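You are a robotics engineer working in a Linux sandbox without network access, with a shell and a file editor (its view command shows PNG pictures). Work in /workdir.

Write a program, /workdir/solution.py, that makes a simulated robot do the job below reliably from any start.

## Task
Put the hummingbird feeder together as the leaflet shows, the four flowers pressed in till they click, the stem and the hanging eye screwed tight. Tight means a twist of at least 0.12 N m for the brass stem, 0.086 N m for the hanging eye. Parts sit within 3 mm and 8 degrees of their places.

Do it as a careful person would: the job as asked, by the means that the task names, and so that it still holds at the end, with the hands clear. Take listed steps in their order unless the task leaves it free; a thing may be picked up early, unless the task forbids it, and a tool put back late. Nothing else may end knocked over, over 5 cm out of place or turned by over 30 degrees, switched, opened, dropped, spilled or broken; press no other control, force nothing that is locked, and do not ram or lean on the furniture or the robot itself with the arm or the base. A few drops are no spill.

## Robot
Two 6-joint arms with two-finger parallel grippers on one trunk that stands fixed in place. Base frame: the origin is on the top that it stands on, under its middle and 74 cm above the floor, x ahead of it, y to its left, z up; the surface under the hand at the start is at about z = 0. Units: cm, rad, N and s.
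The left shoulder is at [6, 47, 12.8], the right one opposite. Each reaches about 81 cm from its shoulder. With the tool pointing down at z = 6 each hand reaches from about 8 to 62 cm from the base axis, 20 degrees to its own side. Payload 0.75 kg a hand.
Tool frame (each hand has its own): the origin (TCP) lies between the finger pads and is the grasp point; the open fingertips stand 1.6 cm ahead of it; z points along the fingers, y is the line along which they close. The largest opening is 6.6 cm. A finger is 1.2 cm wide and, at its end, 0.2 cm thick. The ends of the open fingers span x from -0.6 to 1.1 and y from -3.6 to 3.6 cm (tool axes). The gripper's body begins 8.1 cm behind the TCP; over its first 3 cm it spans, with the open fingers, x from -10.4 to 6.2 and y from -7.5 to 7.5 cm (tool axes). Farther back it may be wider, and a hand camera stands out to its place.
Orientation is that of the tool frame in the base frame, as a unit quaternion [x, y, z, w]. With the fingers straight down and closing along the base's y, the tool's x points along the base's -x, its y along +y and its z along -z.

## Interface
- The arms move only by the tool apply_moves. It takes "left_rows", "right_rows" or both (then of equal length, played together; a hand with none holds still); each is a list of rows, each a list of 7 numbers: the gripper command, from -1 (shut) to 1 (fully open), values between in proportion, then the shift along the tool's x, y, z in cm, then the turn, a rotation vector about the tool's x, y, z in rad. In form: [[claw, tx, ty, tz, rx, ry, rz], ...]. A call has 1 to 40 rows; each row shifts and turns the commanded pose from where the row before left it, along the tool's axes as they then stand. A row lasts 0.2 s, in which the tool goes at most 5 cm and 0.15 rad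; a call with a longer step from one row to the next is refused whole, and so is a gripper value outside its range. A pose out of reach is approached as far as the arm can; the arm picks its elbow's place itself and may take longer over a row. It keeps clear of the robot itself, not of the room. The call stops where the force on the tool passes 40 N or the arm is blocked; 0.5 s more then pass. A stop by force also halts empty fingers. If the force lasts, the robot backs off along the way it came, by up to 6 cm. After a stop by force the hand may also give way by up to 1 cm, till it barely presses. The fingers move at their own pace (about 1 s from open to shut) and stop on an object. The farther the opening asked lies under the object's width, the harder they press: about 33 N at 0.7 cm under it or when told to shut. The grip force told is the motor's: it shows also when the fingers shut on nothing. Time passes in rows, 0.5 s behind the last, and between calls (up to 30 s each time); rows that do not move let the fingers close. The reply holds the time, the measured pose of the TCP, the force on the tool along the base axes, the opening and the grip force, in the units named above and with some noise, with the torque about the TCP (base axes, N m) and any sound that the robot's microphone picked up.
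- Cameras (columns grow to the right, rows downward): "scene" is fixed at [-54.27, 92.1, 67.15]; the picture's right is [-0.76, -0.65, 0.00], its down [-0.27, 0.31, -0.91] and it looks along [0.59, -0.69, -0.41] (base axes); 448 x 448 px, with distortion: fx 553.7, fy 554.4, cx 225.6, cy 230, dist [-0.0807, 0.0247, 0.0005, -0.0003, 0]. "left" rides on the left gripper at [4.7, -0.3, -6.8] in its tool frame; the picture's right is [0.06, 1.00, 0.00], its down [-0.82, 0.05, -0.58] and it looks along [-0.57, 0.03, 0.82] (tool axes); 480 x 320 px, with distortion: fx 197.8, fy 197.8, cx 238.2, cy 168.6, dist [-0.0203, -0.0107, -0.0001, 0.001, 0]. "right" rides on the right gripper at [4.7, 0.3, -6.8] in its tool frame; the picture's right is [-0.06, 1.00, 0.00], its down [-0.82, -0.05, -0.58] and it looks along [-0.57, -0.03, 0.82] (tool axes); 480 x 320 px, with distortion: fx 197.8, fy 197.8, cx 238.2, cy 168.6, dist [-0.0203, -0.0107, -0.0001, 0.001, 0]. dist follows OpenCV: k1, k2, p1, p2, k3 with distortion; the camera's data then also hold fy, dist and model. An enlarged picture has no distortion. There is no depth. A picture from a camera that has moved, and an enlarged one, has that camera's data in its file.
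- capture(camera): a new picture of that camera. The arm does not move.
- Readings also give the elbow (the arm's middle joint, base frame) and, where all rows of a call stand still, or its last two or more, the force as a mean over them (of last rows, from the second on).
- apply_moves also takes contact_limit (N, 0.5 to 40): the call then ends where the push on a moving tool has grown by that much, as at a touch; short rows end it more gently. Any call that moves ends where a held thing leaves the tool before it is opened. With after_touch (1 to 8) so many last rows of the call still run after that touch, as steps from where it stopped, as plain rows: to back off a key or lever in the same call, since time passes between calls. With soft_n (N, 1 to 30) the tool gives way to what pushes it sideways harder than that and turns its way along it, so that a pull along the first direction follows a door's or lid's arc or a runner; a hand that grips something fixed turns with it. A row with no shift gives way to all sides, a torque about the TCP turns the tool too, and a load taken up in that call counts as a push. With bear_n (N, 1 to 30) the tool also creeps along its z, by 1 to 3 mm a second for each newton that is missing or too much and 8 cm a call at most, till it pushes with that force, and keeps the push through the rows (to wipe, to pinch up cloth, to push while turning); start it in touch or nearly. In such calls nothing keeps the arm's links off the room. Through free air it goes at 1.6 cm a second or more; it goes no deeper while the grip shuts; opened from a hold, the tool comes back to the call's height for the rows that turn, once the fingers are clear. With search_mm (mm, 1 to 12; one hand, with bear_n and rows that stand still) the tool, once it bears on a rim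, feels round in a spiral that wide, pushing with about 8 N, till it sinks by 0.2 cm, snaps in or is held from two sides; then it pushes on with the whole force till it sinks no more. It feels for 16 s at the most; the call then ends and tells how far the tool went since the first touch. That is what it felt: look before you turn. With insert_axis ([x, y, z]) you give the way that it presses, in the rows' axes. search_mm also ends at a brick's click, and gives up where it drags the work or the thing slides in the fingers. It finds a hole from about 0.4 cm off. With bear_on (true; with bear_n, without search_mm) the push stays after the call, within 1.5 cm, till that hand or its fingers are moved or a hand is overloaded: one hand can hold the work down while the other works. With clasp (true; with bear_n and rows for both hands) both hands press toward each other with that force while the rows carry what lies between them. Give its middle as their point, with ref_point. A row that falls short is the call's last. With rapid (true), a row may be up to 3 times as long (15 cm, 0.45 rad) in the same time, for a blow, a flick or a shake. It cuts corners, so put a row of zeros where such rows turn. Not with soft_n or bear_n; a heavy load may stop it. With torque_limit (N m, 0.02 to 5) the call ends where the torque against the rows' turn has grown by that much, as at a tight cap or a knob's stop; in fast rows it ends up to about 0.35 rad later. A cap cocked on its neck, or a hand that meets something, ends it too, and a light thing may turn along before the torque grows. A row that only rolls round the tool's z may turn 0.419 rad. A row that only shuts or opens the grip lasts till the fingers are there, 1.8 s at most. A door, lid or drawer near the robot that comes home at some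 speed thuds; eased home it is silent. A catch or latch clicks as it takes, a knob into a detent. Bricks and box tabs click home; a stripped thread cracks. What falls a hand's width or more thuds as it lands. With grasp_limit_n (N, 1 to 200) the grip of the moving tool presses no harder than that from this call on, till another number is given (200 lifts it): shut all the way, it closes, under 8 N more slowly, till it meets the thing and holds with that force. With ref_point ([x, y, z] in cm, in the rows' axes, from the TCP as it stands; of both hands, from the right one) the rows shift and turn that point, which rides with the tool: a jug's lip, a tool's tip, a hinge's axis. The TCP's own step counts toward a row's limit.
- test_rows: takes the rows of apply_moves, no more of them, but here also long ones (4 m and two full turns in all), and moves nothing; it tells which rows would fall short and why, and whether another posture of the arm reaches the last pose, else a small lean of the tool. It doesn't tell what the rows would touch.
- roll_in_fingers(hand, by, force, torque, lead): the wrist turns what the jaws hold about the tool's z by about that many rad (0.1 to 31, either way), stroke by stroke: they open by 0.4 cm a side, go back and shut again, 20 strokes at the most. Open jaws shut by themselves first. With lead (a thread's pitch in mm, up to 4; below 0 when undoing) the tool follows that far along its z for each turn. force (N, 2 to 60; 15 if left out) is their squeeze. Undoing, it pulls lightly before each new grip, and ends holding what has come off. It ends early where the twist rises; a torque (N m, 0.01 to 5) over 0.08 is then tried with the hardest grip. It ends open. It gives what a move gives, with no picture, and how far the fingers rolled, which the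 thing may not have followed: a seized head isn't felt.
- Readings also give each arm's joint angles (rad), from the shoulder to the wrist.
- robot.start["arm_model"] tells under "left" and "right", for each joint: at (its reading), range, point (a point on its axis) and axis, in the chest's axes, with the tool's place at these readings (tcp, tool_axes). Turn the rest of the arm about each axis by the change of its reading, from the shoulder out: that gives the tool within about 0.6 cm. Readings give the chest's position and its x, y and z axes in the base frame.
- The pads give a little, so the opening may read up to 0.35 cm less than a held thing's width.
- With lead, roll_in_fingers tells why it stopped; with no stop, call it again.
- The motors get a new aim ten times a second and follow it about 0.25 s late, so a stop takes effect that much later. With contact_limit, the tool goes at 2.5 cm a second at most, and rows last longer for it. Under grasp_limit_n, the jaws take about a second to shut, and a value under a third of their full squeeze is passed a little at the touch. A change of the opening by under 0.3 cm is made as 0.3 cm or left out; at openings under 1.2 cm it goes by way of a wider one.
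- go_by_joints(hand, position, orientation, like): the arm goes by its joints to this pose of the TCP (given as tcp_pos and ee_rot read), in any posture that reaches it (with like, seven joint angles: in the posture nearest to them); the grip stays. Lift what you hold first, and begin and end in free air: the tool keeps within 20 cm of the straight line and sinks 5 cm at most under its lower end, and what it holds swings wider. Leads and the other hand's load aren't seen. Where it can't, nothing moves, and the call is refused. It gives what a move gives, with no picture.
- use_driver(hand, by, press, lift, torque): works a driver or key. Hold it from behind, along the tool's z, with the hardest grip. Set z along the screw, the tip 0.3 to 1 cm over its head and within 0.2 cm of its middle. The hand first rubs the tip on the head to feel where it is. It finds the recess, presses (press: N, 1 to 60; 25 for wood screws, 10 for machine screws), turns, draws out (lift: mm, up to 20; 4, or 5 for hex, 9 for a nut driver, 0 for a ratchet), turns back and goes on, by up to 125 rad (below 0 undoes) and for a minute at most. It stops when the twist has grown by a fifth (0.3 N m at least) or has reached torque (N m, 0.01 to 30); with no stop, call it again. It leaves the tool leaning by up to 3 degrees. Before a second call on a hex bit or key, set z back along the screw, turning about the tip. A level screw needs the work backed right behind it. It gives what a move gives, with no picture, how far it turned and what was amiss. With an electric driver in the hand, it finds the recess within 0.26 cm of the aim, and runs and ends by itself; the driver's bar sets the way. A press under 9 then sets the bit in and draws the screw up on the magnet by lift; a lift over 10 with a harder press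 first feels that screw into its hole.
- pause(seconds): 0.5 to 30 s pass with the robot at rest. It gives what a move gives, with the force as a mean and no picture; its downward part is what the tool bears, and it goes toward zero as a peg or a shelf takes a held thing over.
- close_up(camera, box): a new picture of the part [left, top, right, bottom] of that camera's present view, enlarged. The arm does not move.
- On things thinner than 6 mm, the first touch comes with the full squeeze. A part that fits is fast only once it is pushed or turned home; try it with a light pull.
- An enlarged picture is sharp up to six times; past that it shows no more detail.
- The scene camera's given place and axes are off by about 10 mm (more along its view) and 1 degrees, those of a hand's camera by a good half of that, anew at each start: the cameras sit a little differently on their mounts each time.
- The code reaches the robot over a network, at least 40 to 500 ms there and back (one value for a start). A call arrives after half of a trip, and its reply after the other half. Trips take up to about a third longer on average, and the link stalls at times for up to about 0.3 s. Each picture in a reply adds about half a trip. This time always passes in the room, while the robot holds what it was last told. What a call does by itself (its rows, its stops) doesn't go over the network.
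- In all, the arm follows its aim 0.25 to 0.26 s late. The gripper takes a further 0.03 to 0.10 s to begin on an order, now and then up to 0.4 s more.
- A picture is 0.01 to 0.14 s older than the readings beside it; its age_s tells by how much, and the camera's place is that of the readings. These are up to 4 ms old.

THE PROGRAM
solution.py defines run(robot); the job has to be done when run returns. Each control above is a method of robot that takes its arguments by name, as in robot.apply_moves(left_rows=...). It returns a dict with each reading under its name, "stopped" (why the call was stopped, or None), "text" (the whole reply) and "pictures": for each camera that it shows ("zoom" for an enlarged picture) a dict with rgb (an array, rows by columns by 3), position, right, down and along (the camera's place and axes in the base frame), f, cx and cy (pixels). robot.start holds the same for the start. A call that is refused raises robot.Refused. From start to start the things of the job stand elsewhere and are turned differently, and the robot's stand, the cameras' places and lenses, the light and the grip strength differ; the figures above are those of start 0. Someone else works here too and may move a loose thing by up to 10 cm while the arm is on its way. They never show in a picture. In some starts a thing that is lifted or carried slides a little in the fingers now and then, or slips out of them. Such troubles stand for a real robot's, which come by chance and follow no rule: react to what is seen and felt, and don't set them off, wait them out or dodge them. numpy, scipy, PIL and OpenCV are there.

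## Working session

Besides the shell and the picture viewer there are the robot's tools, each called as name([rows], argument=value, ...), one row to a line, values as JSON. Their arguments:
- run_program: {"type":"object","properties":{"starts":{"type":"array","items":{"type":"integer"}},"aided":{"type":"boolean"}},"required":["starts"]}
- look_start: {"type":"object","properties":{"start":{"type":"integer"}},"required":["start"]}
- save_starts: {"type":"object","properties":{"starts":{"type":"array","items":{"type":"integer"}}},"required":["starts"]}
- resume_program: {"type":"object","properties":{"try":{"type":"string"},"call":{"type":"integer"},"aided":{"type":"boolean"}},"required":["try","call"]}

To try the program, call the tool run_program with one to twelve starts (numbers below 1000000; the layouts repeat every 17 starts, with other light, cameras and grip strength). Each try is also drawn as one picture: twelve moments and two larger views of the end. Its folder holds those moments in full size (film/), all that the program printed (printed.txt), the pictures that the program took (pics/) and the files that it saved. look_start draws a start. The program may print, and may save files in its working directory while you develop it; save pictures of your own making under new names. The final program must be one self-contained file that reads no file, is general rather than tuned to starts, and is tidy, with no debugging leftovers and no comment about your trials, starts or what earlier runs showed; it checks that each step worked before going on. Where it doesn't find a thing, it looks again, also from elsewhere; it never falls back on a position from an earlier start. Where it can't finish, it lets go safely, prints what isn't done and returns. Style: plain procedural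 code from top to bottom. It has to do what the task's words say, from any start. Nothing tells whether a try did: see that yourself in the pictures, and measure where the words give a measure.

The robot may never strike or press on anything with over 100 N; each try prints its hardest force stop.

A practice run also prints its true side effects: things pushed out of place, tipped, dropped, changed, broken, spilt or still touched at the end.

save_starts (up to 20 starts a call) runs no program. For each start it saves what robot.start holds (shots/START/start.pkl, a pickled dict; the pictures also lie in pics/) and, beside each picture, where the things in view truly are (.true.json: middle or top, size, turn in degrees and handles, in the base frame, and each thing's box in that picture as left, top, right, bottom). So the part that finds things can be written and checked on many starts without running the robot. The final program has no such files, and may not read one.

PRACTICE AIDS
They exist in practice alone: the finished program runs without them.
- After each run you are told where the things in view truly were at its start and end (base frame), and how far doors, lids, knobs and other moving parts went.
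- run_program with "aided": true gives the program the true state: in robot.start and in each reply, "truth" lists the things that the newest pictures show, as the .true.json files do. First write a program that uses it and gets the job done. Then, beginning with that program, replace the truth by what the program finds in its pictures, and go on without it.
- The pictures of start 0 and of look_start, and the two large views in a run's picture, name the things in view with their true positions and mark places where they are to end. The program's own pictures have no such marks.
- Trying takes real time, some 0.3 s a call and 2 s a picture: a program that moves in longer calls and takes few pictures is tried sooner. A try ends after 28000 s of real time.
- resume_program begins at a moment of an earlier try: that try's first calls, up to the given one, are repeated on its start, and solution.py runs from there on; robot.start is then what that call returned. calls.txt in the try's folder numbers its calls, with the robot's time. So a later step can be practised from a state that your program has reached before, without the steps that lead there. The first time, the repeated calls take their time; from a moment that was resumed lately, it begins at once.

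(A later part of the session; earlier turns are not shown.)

```bash
cd /workdir && ls && ls runs src && cat build.sh && cat src/a_head.py src/b_arm.py
```

```text
__pycache__
build.sh
c1.py
common.py
core.py
fit1.pkl
fit1.py
ident.py
lib0.py
m1.png
m2.png
m2.py
meas.py
mont.py
pics
runs
shots
solution.py
src
start0
tab.py
tips.py
runs:
002_start1
003_start10
004_start10
004_start7
005_start7
006_start10
007_start10
007_start6
007_start8
008_start8
009_start10
009_start16
009_start6

src:
a_head.py
b_arm.py
c_pictures.py
d_calibration.py
dev.py
z_run.py
#!/bin/bash
# ./build.sh [extra.py]  -> dev build; ./build.sh final -> final build
cd /workdir
if [ "$1" = final ]; then cat src/[a-z]_*.py > solution.py; else cat src/[a-z]_*.py $1 src/dev.py > solution.py; fi
cat src/[a-z]_*.py > core.py
python3 -m py_compile solution.py
"""Put the hummingbird feeder together: dish, cover, four flowers, stem, moat, eye.

Lengths are in cm. A pose is a pair (position, rotation matrix) in the base frame; a part's
frame has its origin in the middle of its foot and z along its axis.
"""
import cv2
import numpy as np
from scipy.ndimage import map_coordinates
from scipy.optimize import least_squares
from scipy.spatial.transform import Rotation

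HANDS = ("left", "right")
SIDE = {"left": 1.0, "right": -1.0}
UP = np.array([0.0, 0.0, 1.0])
state = {}


class Trouble(Exception):
    """A step did not work."""


def unit(v):
    return v / np.linalg.norm(v, axis=-1, keepdims=True)


def turn(vector):
    """Rotation matrix (or matrices) of a rotation vector."""
    return Rotation.from_rotvec(vector).as_matrix()


def about(axis, angle):
    return turn(np.multiply.outer(angle, np.eye(3)[axis]))


def turn_between(rot_a, rot_b):
    """Rotation vector, in the base frame, that takes rot_a to rot_b."""
    return Rotation.from_matrix(rot_b @ rot_a.T).as_rotvec()


def compose(a, b):
    return a[0] + a[1] @ b[0], a[1] @ b[1]


def inverse(a):
    return -a[1].T @ a[0], a[1].T


def shifted(pose, by):
    return pose[0] + by, pose[1]


def pointing_down(yaw, lean=(0.0, 0.0)):
    """Tool rotation with the camera facing `yaw` and the fingers leaning toward `lean` (rad)."""
    return turn([lean[1], -lean[0], 0.0]) @ about(2, yaw) @ np.diag([-1.0, 1.0, -1.0])


# ---------------------------------------------------------------- arms

UPPER_ARM, UPPER_ARM_BEND, FOREARM, WRIST_TO_TCP = 30.594, 0.1974, 30.0, 19.97
JOINT_LOW = np.array([-3.0, -1.75, 0.15, -2.0, 0.3, -2.95])
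JOINT_HIGH = np.array([3.0, 1.18, 3.0, 2.0, 2.16, 2.95])
FULL_OPENING = 6.6


def forward(hand, q):
    """TCP position, tool rotation and elbow position at joint angles q (one set or many)."""
    waist = about(2, q[..., 0])
    elbow = state["shoulder"][hand] + UPPER_ARM * (waist @ about(1, q[..., 1] + UPPER_ARM_BEND))[..., 2]
    forearm = waist @ about(1, q[..., 1] + q[..., 2])
    rot = forearm @ about(2, q[..., 3]) @ about(1, q[..., 4]) @ about(2, q[..., 5])
    return elbow + FOREARM * forearm[..., 2] + WRIST_TO_TCP * rot[..., 2], rot, elbow


def joints_for(hand, pos, rot):
    """Joint readings that truly put the tool at this pose (or these poses); nan if out of reach."""
    wrist = pos - WRIST_TO_TCP * rot[..., 2] - state["shoulder"][hand]
    span = np.linalg.norm(wrist, axis=-1)
    waist = np.arctan2(wrist[..., 1], wrist[..., 0])
    slope = np.arccos(wrist[..., 2] / span)
    reach = np.clip(span, 1.0, UPPER_ARM + FOREARM - 1e-6)
    upper = slope - np.arccos((reach ** 2 + UPPER_ARM ** 2 - FOREARM ** 2) / (2 * reach * UPPER_ARM))
    lower = slope + np.arccos((reach ** 2 + FOREARM ** 2 - UPPER_ARM ** 2) / (2 * reach * FOREARM))
    m = np.swapaxes(about(2, waist) @ about(1, lower), -1, -2) @ rot
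    q = np.stack([waist, upper - UPPER_ARM_BEND, lower - upper + UPPER_ARM_BEND,
                  np.arctan2(m[..., 1, 2], m[..., 0, 2]), np.arccos(np.clip(m[..., 2, 2], -1, 1)),
                  np.arctan2(m[..., 2, 1], -m[..., 2, 0])], axis=-1)
    return np.where((span > reach)[..., None], np.nan, q - state["errors"][hand][:6])


def joints(hand):
    """Joint readings, signed so that both arms count alike."""
    flip = -SIDE[hand]
    return np.delete(state["reading"][hand + "_joint angles"], 2) * [flip, 1, 1, flip, 1, flip]


def read_pose(hand):
    return np.array(state["reading"][hand + "_tcp_pos"], float), forward(hand, joints(hand))[1]


def tool_pose(hand):
    """Where the tool truly is: the reading, corrected by the calibrated joint offsets."""
    q = joints(hand)
    pos, rot, _ = forward(hand, q + state["errors"][hand][:6])
    return pos + read_pose(hand)[0] - forward(hand, q)[0], rot


def opening(hand):
    return state["reading"][hand + "_grip_width"]


def force(hand):
    return np.array(state["reading"][hand + "_wrist_force"], float)


def take_reading(reply):
    state["reading"] = reply
    return reply


def play(hand, aims, rest=1, **options):
    """Command the tool through a list of poses; returns the last reply."""
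    rows, (pos, rot) = [], state["aim"][hand]
    claw = 2 * state["claw"][hand] / FULL_OPENING - 1
    for next_pos, next_rot in aims:
        rows.append([claw, *(rot.T @ (next_pos - pos)), *(rot.T @ turn_between(rot, next_rot))])
        pos, rot = next_pos, next_rot
    rows += [[claw, 0, 0, 0, 0, 0, 0]] * rest
    state["aim"][hand] = pos, rot
    for first in range(0, len(rows), 40):
        batch = np.array(rows[first:first + 40], float).tolist()
        reply = take_reading(state["robot"].apply_moves(**{hand + "_rows": batch}, **options))
        if reply["stopped"]:
            state["aim"][hand] = read_pose(hand)
            break
    return reply


def between(start, end, step, swing=0.12):
    """Evenly spaced poses on the straight way from one pose to another."""
    shift, spin = end[0] - start[0], turn_between(start[1], end[1])
    count = int(np.ceil(max(np.linalg.norm(shift) / step, np.linalg.norm(spin) / swing, 1e-6)))
    return [(start[0] + shift * i / count, turn(spin * i / count) @ start[1]) for i in range(1, count + 1)]


def go(hand, goal, step=1.5, **options):
    """Go straight to a true pose by adding what is still missing to the present aim."""
    q = joints_for(hand, *goal)
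    if np.isnan(q).any():
        raise Trouble("a pose is out of reach")
    wanted, (pos, rot), aim = forward(hand, q), read_pose(hand), state["aim"][hand]
    end = aim[0] + wanted[0] - pos, wanted[1] @ rot.T @ aim[1]
    return play(hand, between(aim, end, step), **options)


def settle(hand, goal, point=np.zeros(3), within=0.06, tries=8):
    """Creep up on a pose until a point of the tool is where it should be, against the joints' friction."""
    for _ in range(tries):
        pos, rot = tool_pose(hand)
        miss = goal[0] + goal[1] @ point - pos - rot @ point
        if np.linalg.norm(miss * [1, 1, 0.5]) < within and np.linalg.norm(turn_between(rot, goal[1])) < 0.015:
            return
        if go(hand, goal)["stopped"]:
            raise Trouble("the hand was stopped")


def set_claw(hand, width, **options):
    state["claw"][hand] = float(np.clip(width, 0, FULL_OPENING))
    return play(hand, [], **options)


def sweep(hand, q_from, q_to):
    """Joint angles along an arc round the shoulder, with height and reach changing evenly."""
    ends = forward(hand, np.array([q_from, q_to]) + state["errors"][hand][:6])[0] - state["shoulder"][hand]
    angle, reach = np.arctan2(ends[:, 1], ends[:, 0]), np.hypot(ends[:, 0], ends[:, 1])
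    length = np.linalg.norm([np.ptp(angle) * reach.max(), np.ptp(reach), np.ptp(ends[:, 2])])
    change = q_to - q_from
    swing = abs(change[[0, 3, 5]]).sum() + abs(change[[1, 2, 4]].sum())
    count = int(max(length / 2.0, swing / 0.09)) + 2
    share = (1 - np.cos(np.linspace(0, np.pi, count + 1))) / 2
    rot = forward(hand, q_from + np.outer(share, change) + state["errors"][hand][:6])[1]
    angle, reach, height = (np.interp(share, [0, 1], v) for v in (angle, reach, ends[:, 2]))
    pos = np.column_stack([reach * np.cos(angle), reach * np.sin(angle), height]) + state["shoulder"][hand]
    return joints_for(hand, pos, rot)


def follow(hand, route):
    """Drive through a list of joint angles."""
    aims = [state["aim"][hand]]
    for pose in zip(*forward(hand, route[1:])[:2]):
        aims += between(aims[-1], pose, 4.0, 0.145)
    reply = play(hand, aims[1:], rest=2)
    if reply["stopped"]:
        raise Trouble("the %s arm was stopped on its way" % hand)
```

```bash
cd /workdir && cat src/c_pictures.py src/d_calibration.py src/z_run.py src/dev.py
```

```text
# ---------------------------------------------------------------- pictures

def make_view(hand, picture):
    """A picture without distortion, with its colour maps and the arm's posture."""
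    rgb = picture["rgb"]
    lens = np.array([[picture["f"], 0, picture["cx"]], [0, picture.get("fy", picture["f"]), picture["cy"]], [0, 0, 1]])
    if "dist" in picture:
        maps = cv2.initUndistortRectifyMap(lens, np.array(picture["dist"], float), None, lens, rgb.shape[1::-1], cv2.CV_32F)
        rgb = cv2.remap(rgb, *maps, cv2.INTER_CUBIC, borderMode=cv2.BORDER_REPLICATE)
    axes = np.column_stack([picture["right"], picture["down"], picture["along"]])
    return {"hand": hand, "q": joints(hand), "lens": lens, "opening": opening(hand),
            "log": np.log(cv2.GaussianBlur(rgb.astype(np.float32), (0, 0), 0.6) + 8),
            "read": (np.array(picture["position"], float), Rotation.from_matrix(axes).as_matrix())}


def capture(hand):
    return make_view(hand, state["robot"].capture(camera=hand)["pictures"][hand])


def true_cameras(hand, q, pos, rot, errors):
    """Camera poses as read (one or many), corrected by joint offsets and the mount's error."""
    read_pos, read_rot, _ = forward(hand, q)
    true_pos, true_rot, _ = forward(hand, q + errors[:6])
    back = np.swapaxes(read_rot, -1, -2)
    offset = back @ (pos - read_pos)[..., None] + errors[6:9, None]
    return true_pos + (true_rot @ offset)[..., 0], true_rot @ turn(errors[9:]) @ back @ rot


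def camera(view):
    return true_cameras(view["hand"], view["q"], *view["read"], state["errors"][view["hand"]])


def project(view, points, pose=None):
    """Pixels of base-frame points; far outside the picture for points behind the camera."""
    pos, rot = pose or camera(view)
    image = (points - pos) @ rot @ view["lens"].T
    return np.where(image[..., 2:] > 1, image[..., :2] / np.maximum(image[..., 2:], 1), -9999.0)


def at_height(view, pixels, z):
    """Where the rays through these pixels meet a level plane."""
    pos, rot = camera(view)
    rays = np.concatenate([pixels, np.ones_like(pixels[..., :1])], axis=-1) @ np.linalg.inv(view["lens"]).T @ rot.T
    return pos + rays * (z - pos[2]) / np.minimum(rays[..., 2:], -0.05)


def sample(image, pixels, outside=np.nan):
    return map_coordinates(image, np.moveaxis(pixels, -1, 0)[::-1], order=1, cval=outside, output=np.float32)


def tints(view):
    """Log ratios red/green and green/blue, and log brightness."""
    red, green, blue = np.moveaxis(view["log"], -1, 0)
    return red - green, green - blue, view["log"].max(axis=-1)


def learn_wood(hand, views):
    """Note how this camera renders the table top; all colours are judged against it."""
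    warm, gold, light = np.concatenate([np.reshape(tints(v), (3, -1))[:, ::7] for v in views], axis=1)
    wood = (warm > 0.08) & (warm < 0.45) & (gold > 0.2) & (gold < 0.8) & (light > 4.4)
    state["wood"][hand] = np.median([warm[wood], gold[wood], light[wood]], axis=1)


def colours(view):
    """Maps that are above zero where the picture shows each kind of surface."""
    if "colours" not in view:
        warm, gold, light = (t - w for t, w in zip(tints(view), state["wood"][view["hand"]]))
        view["colours"] = {
            "yellow": np.minimum(gold - 0.3, warm + 0.4),
            "green": np.minimum(-0.42 - warm, gold + 0.45),
            "red": np.minimum(warm - 0.7 * gold - 0.24, light + 1.5),
            "pale": np.minimum(-0.15 - gold, light + 0.9),
            "wood": np.min([0.25 - gold, gold + 0.15, 0.22 - warm, warm + 0.3, light + 1.0], axis=0)}
    return view["colours"]


def finger_mask(view):
    """True where the fingers, at their present opening, cover the picture."""
    if "fingers" not in view:
        pos, rot, _ = forward(view["hand"], view["q"] + state["errors"][view["hand"]][:6])
        mask = np.zeros(view["log"].shape[:2], np.uint8)
        for finger in finger_points(view["opening"]):
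            points = pos + finger[finger[:, 2] > -6.5] @ rot.T
            cam_pos, cam_rot = camera(view)
            pixels = project(view, points[(points - cam_pos) @ cam_rot[:, 2] > 1.2])
            cv2.fillConvexPoly(mask, cv2.convexHull(pixels.round().astype(np.int32)), 1)
        grow = 2 * int(view["lens"][0, 0] / 100) + 1
        view["fingers"] = cv2.dilate(mask, np.ones((grow, grow))) > 0
    return view["fingers"]


def finger_points(width):
    """Points on the outline of each finger, in the tool frame."""
    points = []
    for z in (1.55, 0.6, -0.5, -1.7, -3.0, -4.2, -6.0, -7.5):
        half, thick = min(0.5 + 0.42 * (1.55 - z), 2.85), min(0.22 + 0.38 * (1.55 - z), 2.3)
        points += [(0.3 + x, width / 2 + y, z) for x in (-half, 0, half) for y in (0, thick)]
    return np.array(points), np.array(points) * [1, -1, 1]


def blobs(view, score, z):
    """Whole patches where score is above zero: middle pixel, area at height z, fill, share of wood round them."""
    fine = cv2.resize(score, None, fx=3, fy=3, interpolation=cv2.INTER_LINEAR) > 0
    hidden, wood = finger_mask(view).astype(np.float32), colours(view)["wood"]
    pos, rot = camera(view)
    found = []
    for outline in cv2.findContours(fine.astype(np.uint8), cv2.RETR_EXTERNAL, cv2.CHAIN_APPROX_SIMPLE)[0]:
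        hull = cv2.convexHull(outline)
        moments = cv2.moments(hull)
        if moments["m00"] < 90:
            continue
        middle = (np.array([moments["m10"], moments["m01"]]) / moments["m00"] + 0.5) / 3 - 0.5
        rim = (hull[:, 0] + 0.5) / 3 - 0.5
        ray = at_height(view, middle, z) - pos
        if sample(hidden, rim + 2 * unit(rim - middle), 1).max() > 0 or ray[2] > -0.45 * np.linalg.norm(ray):
            continue
        depth = ray @ rot[:, 2]
        found.append({"pixel": middle, "fill": cv2.contourArea(outline) / moments["m00"],
                      "area": moments["m00"] / 9 * (depth / view["lens"][0, 0]) ** 2 * depth / np.linalg.norm(ray),
                      "on wood": np.mean(sample(wood, rim + 4 * unit(rim - middle), 0) > 0)})
    return found


# ---------------------------------------------------------------- calibration

# Spread of the six joint offsets, the camera's shift and the camera's turn on its mount.
ERROR_SPREAD = np.array([0.03, 0.012, 0.012, 0.06, 0.025, 0.06] + [0.7] * 3 + [0.011] * 3)
FINGERTIP = np.array([0.79, 3.3, 1.5])
# Landmark kinds: height, how well it is known, and the pixel noise of a sighting.
LANDMARKS = {"flower": (1.6, 0.7, 0.6), "moat": (1.1, 0.15, 0.5), "port": (1.1, 0.03, 0.4),
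             "socket": (1.6, 0.03, 0.4)}
# Survey poses of the left hand: x, y, z, yaw, lean toward x, lean toward y; mirrored for the right.
SURVEY = [(33, 27, 25, 0.0, 0.2, 0.0), (32, 25, 22, 1.2, -0.1, 0.1), (22, 16, 22, 1.7, 0.1, -0.25),
          (20, 13, 22, 0.0, -0.25, 0.1), (33, 14, 22, -0.3, 0.15, -0.2), (26, 14, 22, -1.5, -0.15, -0.25),
          (20, 17, 22, -2.7, -0.2, -0.1), (34, 21, 22, -2.8, 0.1, -0.1), (33, 29, 22, -1.4, -0.1, 0.25)]


def find_fingertips(views):
    """Pixels of the open fingers' outer corners: the fingers are what stays dark in every picture."""
    light = np.sort([np.exp(v["log"][..., 0]) for v in views], axis=0)[-2]
    finger, table = np.percentile(light[110:220], [10, 75])
    dark = cv2.resize(light, None, fx=4, fy=4, interpolation=cv2.INTER_LINEAR) < (finger + table) / 2
    pixels = (np.argwhere(dark)[:, ::-1] + 0.5) / 4 - 0.5
    pixels = pixels[(pixels[:, 1] > 90) & (pixels[:, 1] < 210)]
    tips = []
    for side in (-1, 1):
        own = pixels[side * (pixels[:, 0] - light.shape[1] / 2) > 0]
        ahead = own @ [-0.7 * side, -1]
        tips.append(own[ahead > ahead.max() - 0.3].mean(axis=0))
    return np.array(tips)


def find_landmarks(view):
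    """(kind, pixel) of the small round things in a picture that mark fixed points."""
    maps, light = colours(view), view["log"][..., 0]
    shade = cv2.medianBlur((light * 40).astype(np.uint8), 21) / np.float32(40) - light
    plate = cv2.morphologyEx((maps["red"] > 0).astype(np.uint8), cv2.MORPH_OPEN, np.ones((3, 3)))
    for outline in cv2.findContours(plate, cv2.RETR_EXTERNAL, cv2.CHAIN_APPROX_SIMPLE)[0]:
        cv2.drawContours(plate, [outline], 0, 1, -1)
    found = [("flower", b) for b in blobs(view, maps["yellow"] - 0.08, 1.6)
             if 4.0 < b["area"] < 9.0 and b["fill"] > 0.85 and b["on wood"] > 0.6]
    found += [("moat", b) for b in blobs(view, maps["green"], 1.1)
              if 18 < b["area"] < 29 and b["fill"] > 0.9 and b["on wood"] > 0.6]
    found += [("port", b) for b in blobs(view, np.where(plate, np.maximum(-maps["red"], shade - 0.35), -1), 1.1)
              if 0.35 < b["area"] < 1.1 and b["fill"] > 0.9 and b["on wood"] < 0.1]
    found += [("socket", b) for b in blobs(view, shade - 0.3, 1.6)
              if 0.4 < b["area"] < 1.6 and b["fill"] > 0.92 and b["on wood"] > 0.8]
    return [(kind, b["pixel"]) for kind, b in found]


def group_sightings(views, gate):
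    """Group the landmarks of all pictures by where they fall on the table."""
    groups = []
    for kind, (z, _, _) in LANDMARKS.items():
        seen = [(i, pixel) for i, view in enumerate(views) for k, pixel in view["landmarks"] if k == kind]
        spots = np.reshape([at_height(views[i], pixel, z) for i, pixel in seen], (-1, 3))
        left = np.ones(len(seen), bool)
        while left.any():
            near = (np.linalg.norm(spots[:, None] - spots, axis=2) < gate) & left & left[:, None]
            members = np.flatnonzero(near[near.sum(axis=1).argmax()])
            left[members] = False
            if len({seen[m][0] for m in members}) > 2:
                groups.append({"kind": kind, "point": np.median(spots[members], axis=0),
                               "seen": [seen[m] for m in members]})
    return groups


def adjust(views, groups):
    """Fit both arms' errors and the landmarks' places to the sightings and the fingertips."""
    q, lens = (np.array([v[key] for v in views]) for key in ("q", "lens"))
    pos, rot = (np.array([v["read"][k] for v in views]) for k in (0, 1))
    own = {hand: np.array([v["hand"] == hand for v in views]) for hand in HANDS}
    which = np.array([i for g in groups for i, _ in g["seen"]], int)
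    what = np.array([n for n, g in enumerate(groups) for _ in g["seen"]], int)
    pixels = np.reshape([pixel for g in groups for _, pixel in g["seen"]], (-1, 2))
    height, slack, noise = np.reshape([LANDMARKS[g["kind"]] for g in groups], (-1, 3)).T

    def misfit(x):
        cam_pos, cam_rot, points, parts = pos.copy(), rot.copy(), x[24:].reshape(-1, 3), []
        for hand, errors in zip(HANDS, x[:24].reshape(2, 12) * ERROR_SPREAD):
            mine = own[hand]
            cam_pos[mine], cam_rot[mine] = true_cameras(hand, q[mine], pos[mine], rot[mine], errors)
            tcp, tool, _ = forward(hand, q[mine] + errors[:6])
            tips = tcp[:, None] + FINGERTIP * [[1, -1, 1], [1, 1, 1]] @ np.swapaxes(tool, 1, 2)
            image = (tips - cam_pos[mine, None]) @ cam_rot[mine] @ np.swapaxes(lens[mine], 1, 2)
            parts.append((np.mean(image[..., :2] / image[..., 2:], axis=0) - state["tips"][hand]).ravel() / 0.4)
        image = ((points[what] - cam_pos[which])[:, None] @ cam_rot[which] @ np.swapaxes(lens[which], 1, 2))[:, 0]
        off = (image[:, :2] / image[:, 2:] - pixels) / noise[what, None]
        off /= (1 + (off ** 2).sum(axis=1, keepdims=True) / 4) ** 0.3
        return np.concatenate([off.ravel(), *parts, x[:24], (points[:, 2] - height) / slack])

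    start = np.concatenate([state["errors"][hand] / ERROR_SPREAD for hand in HANDS] + [g["point"] for g in groups])
    x = least_squares(misfit, start, method="lm", max_nfev=40 * len(start)).x
    state["errors"] = dict(zip(HANDS, x[:24].reshape(2, 12) * ERROR_SPREAD))
    for group, point in zip(groups, x[24:].reshape(-1, 3)):
        group["point"] = point
    for view in views:
        view.pop("fingers", None)


def survey_pose(hand, x, y, z, yaw, lean_x, lean_y):
    side = SIDE[hand]
    return np.array([x, side * y, z], float), pointing_down(side * yaw, (lean_x, side * lean_y))


def calibrate(views):
    """Find both arms' joint offsets and camera mounts from the survey's pictures."""
    for hand in HANDS:
        own = [v for v in views if v["hand"] == hand]
        learn_wood(hand, own)
        state["tips"][hand] = find_fingertips(own)
    adjust(views, [])
    for view in views:
        view["landmarks"] = find_landmarks(view)
    for gate in (2.6, 2.0, 1.5):
        groups = group_sightings(views, gate)
        adjust(views, groups)
    return groups


def begin(robot):
    start = robot.start
    state.clear()
    state.update(robot=robot, reading=start, wood={}, tips={}, errors={hand: np.zeros(12) for hand in HANDS},
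                 claw=dict.fromkeys(HANDS, FULL_OPENING))
    state["shoulder"] = {hand: np.add(start["arm_model"][hand]["point"][1], start["chest position"]) for hand in HANDS}
    state["aim"] = {hand: read_pose(hand) for hand in HANDS}


def fly(hand, goal):
    follow(hand, sweep(hand, joints(hand), joints_for(hand, *goal)))


def park_pose(hand):
    return survey_pose(hand, 37, 36, 23, 0, 0, 0)


def survey():
    views = []
    for hand in HANDS:
        fly(hand, park_pose(hand))
    for hand in HANDS:
        for pose in SURVEY:
            fly(hand, survey_pose(hand, *pose))
            views.append(capture(hand))
        fly(hand, park_pose(hand))
    return views


def run(robot):
    begin(robot)
    views = survey()
    groups = calibrate(views)
    for g in groups: print(g['kind'], g['point'].round(2), len(g['seen']))


# ================================================================ DEV ONLY
import pickle, time, traceback
np.set_printoptions(precision=2, suppress=True, linewidth=170)
LOG = []
class Spy:
    def __init__(s, robot): s.r = robot; s.start = robot.start; s.Refused = robot.Refused; s.n = 0; s.truth = robot.start.get('truth')
    def __getattr__(s, name):
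        def call(**kw):
            r = getattr(s.r, name)(**kw); s.n += 1
            if r.get('truth'): s.truth = r['truth']
            e = {k: v for k, v in r.items() if k != 'pictures'}
            e['pictures'] = {c: dict(p, rgb=cv2.imencode('.jpg', p['rgb'][..., ::-1], [1, 97, cv2.IMWRITE_JPEG_SAMPLING_FACTOR, cv2.IMWRITE_JPEG_SAMPLING_FACTOR_444])[1]) for c, p in r.get('pictures', {}).items()}
            LOG.append((name, kw, e))
            if r.get('stopped'): print('   [%d] stopped:' % s.n, r['stopped'])
            return r
        return call
def dev_truth(name):
    return [t for t in (state['robot'].truth or []) if name in t['name']]
main_run = run
def run(robot):
    t0 = time.time()
    try:
        main_run(Spy(robot))
    except Exception:
        traceback.print_exc(file=__import__('sys').stdout)
    finally:
        st = {k: v for k, v in robot.start.items() if k != 'pictures'}
        pickle.dump(dict(start=st, log=LOG), open('log.pkl', 'wb'))
        print('real', round(time.time() - t0), 'cpu', round(time.process_time()))
```

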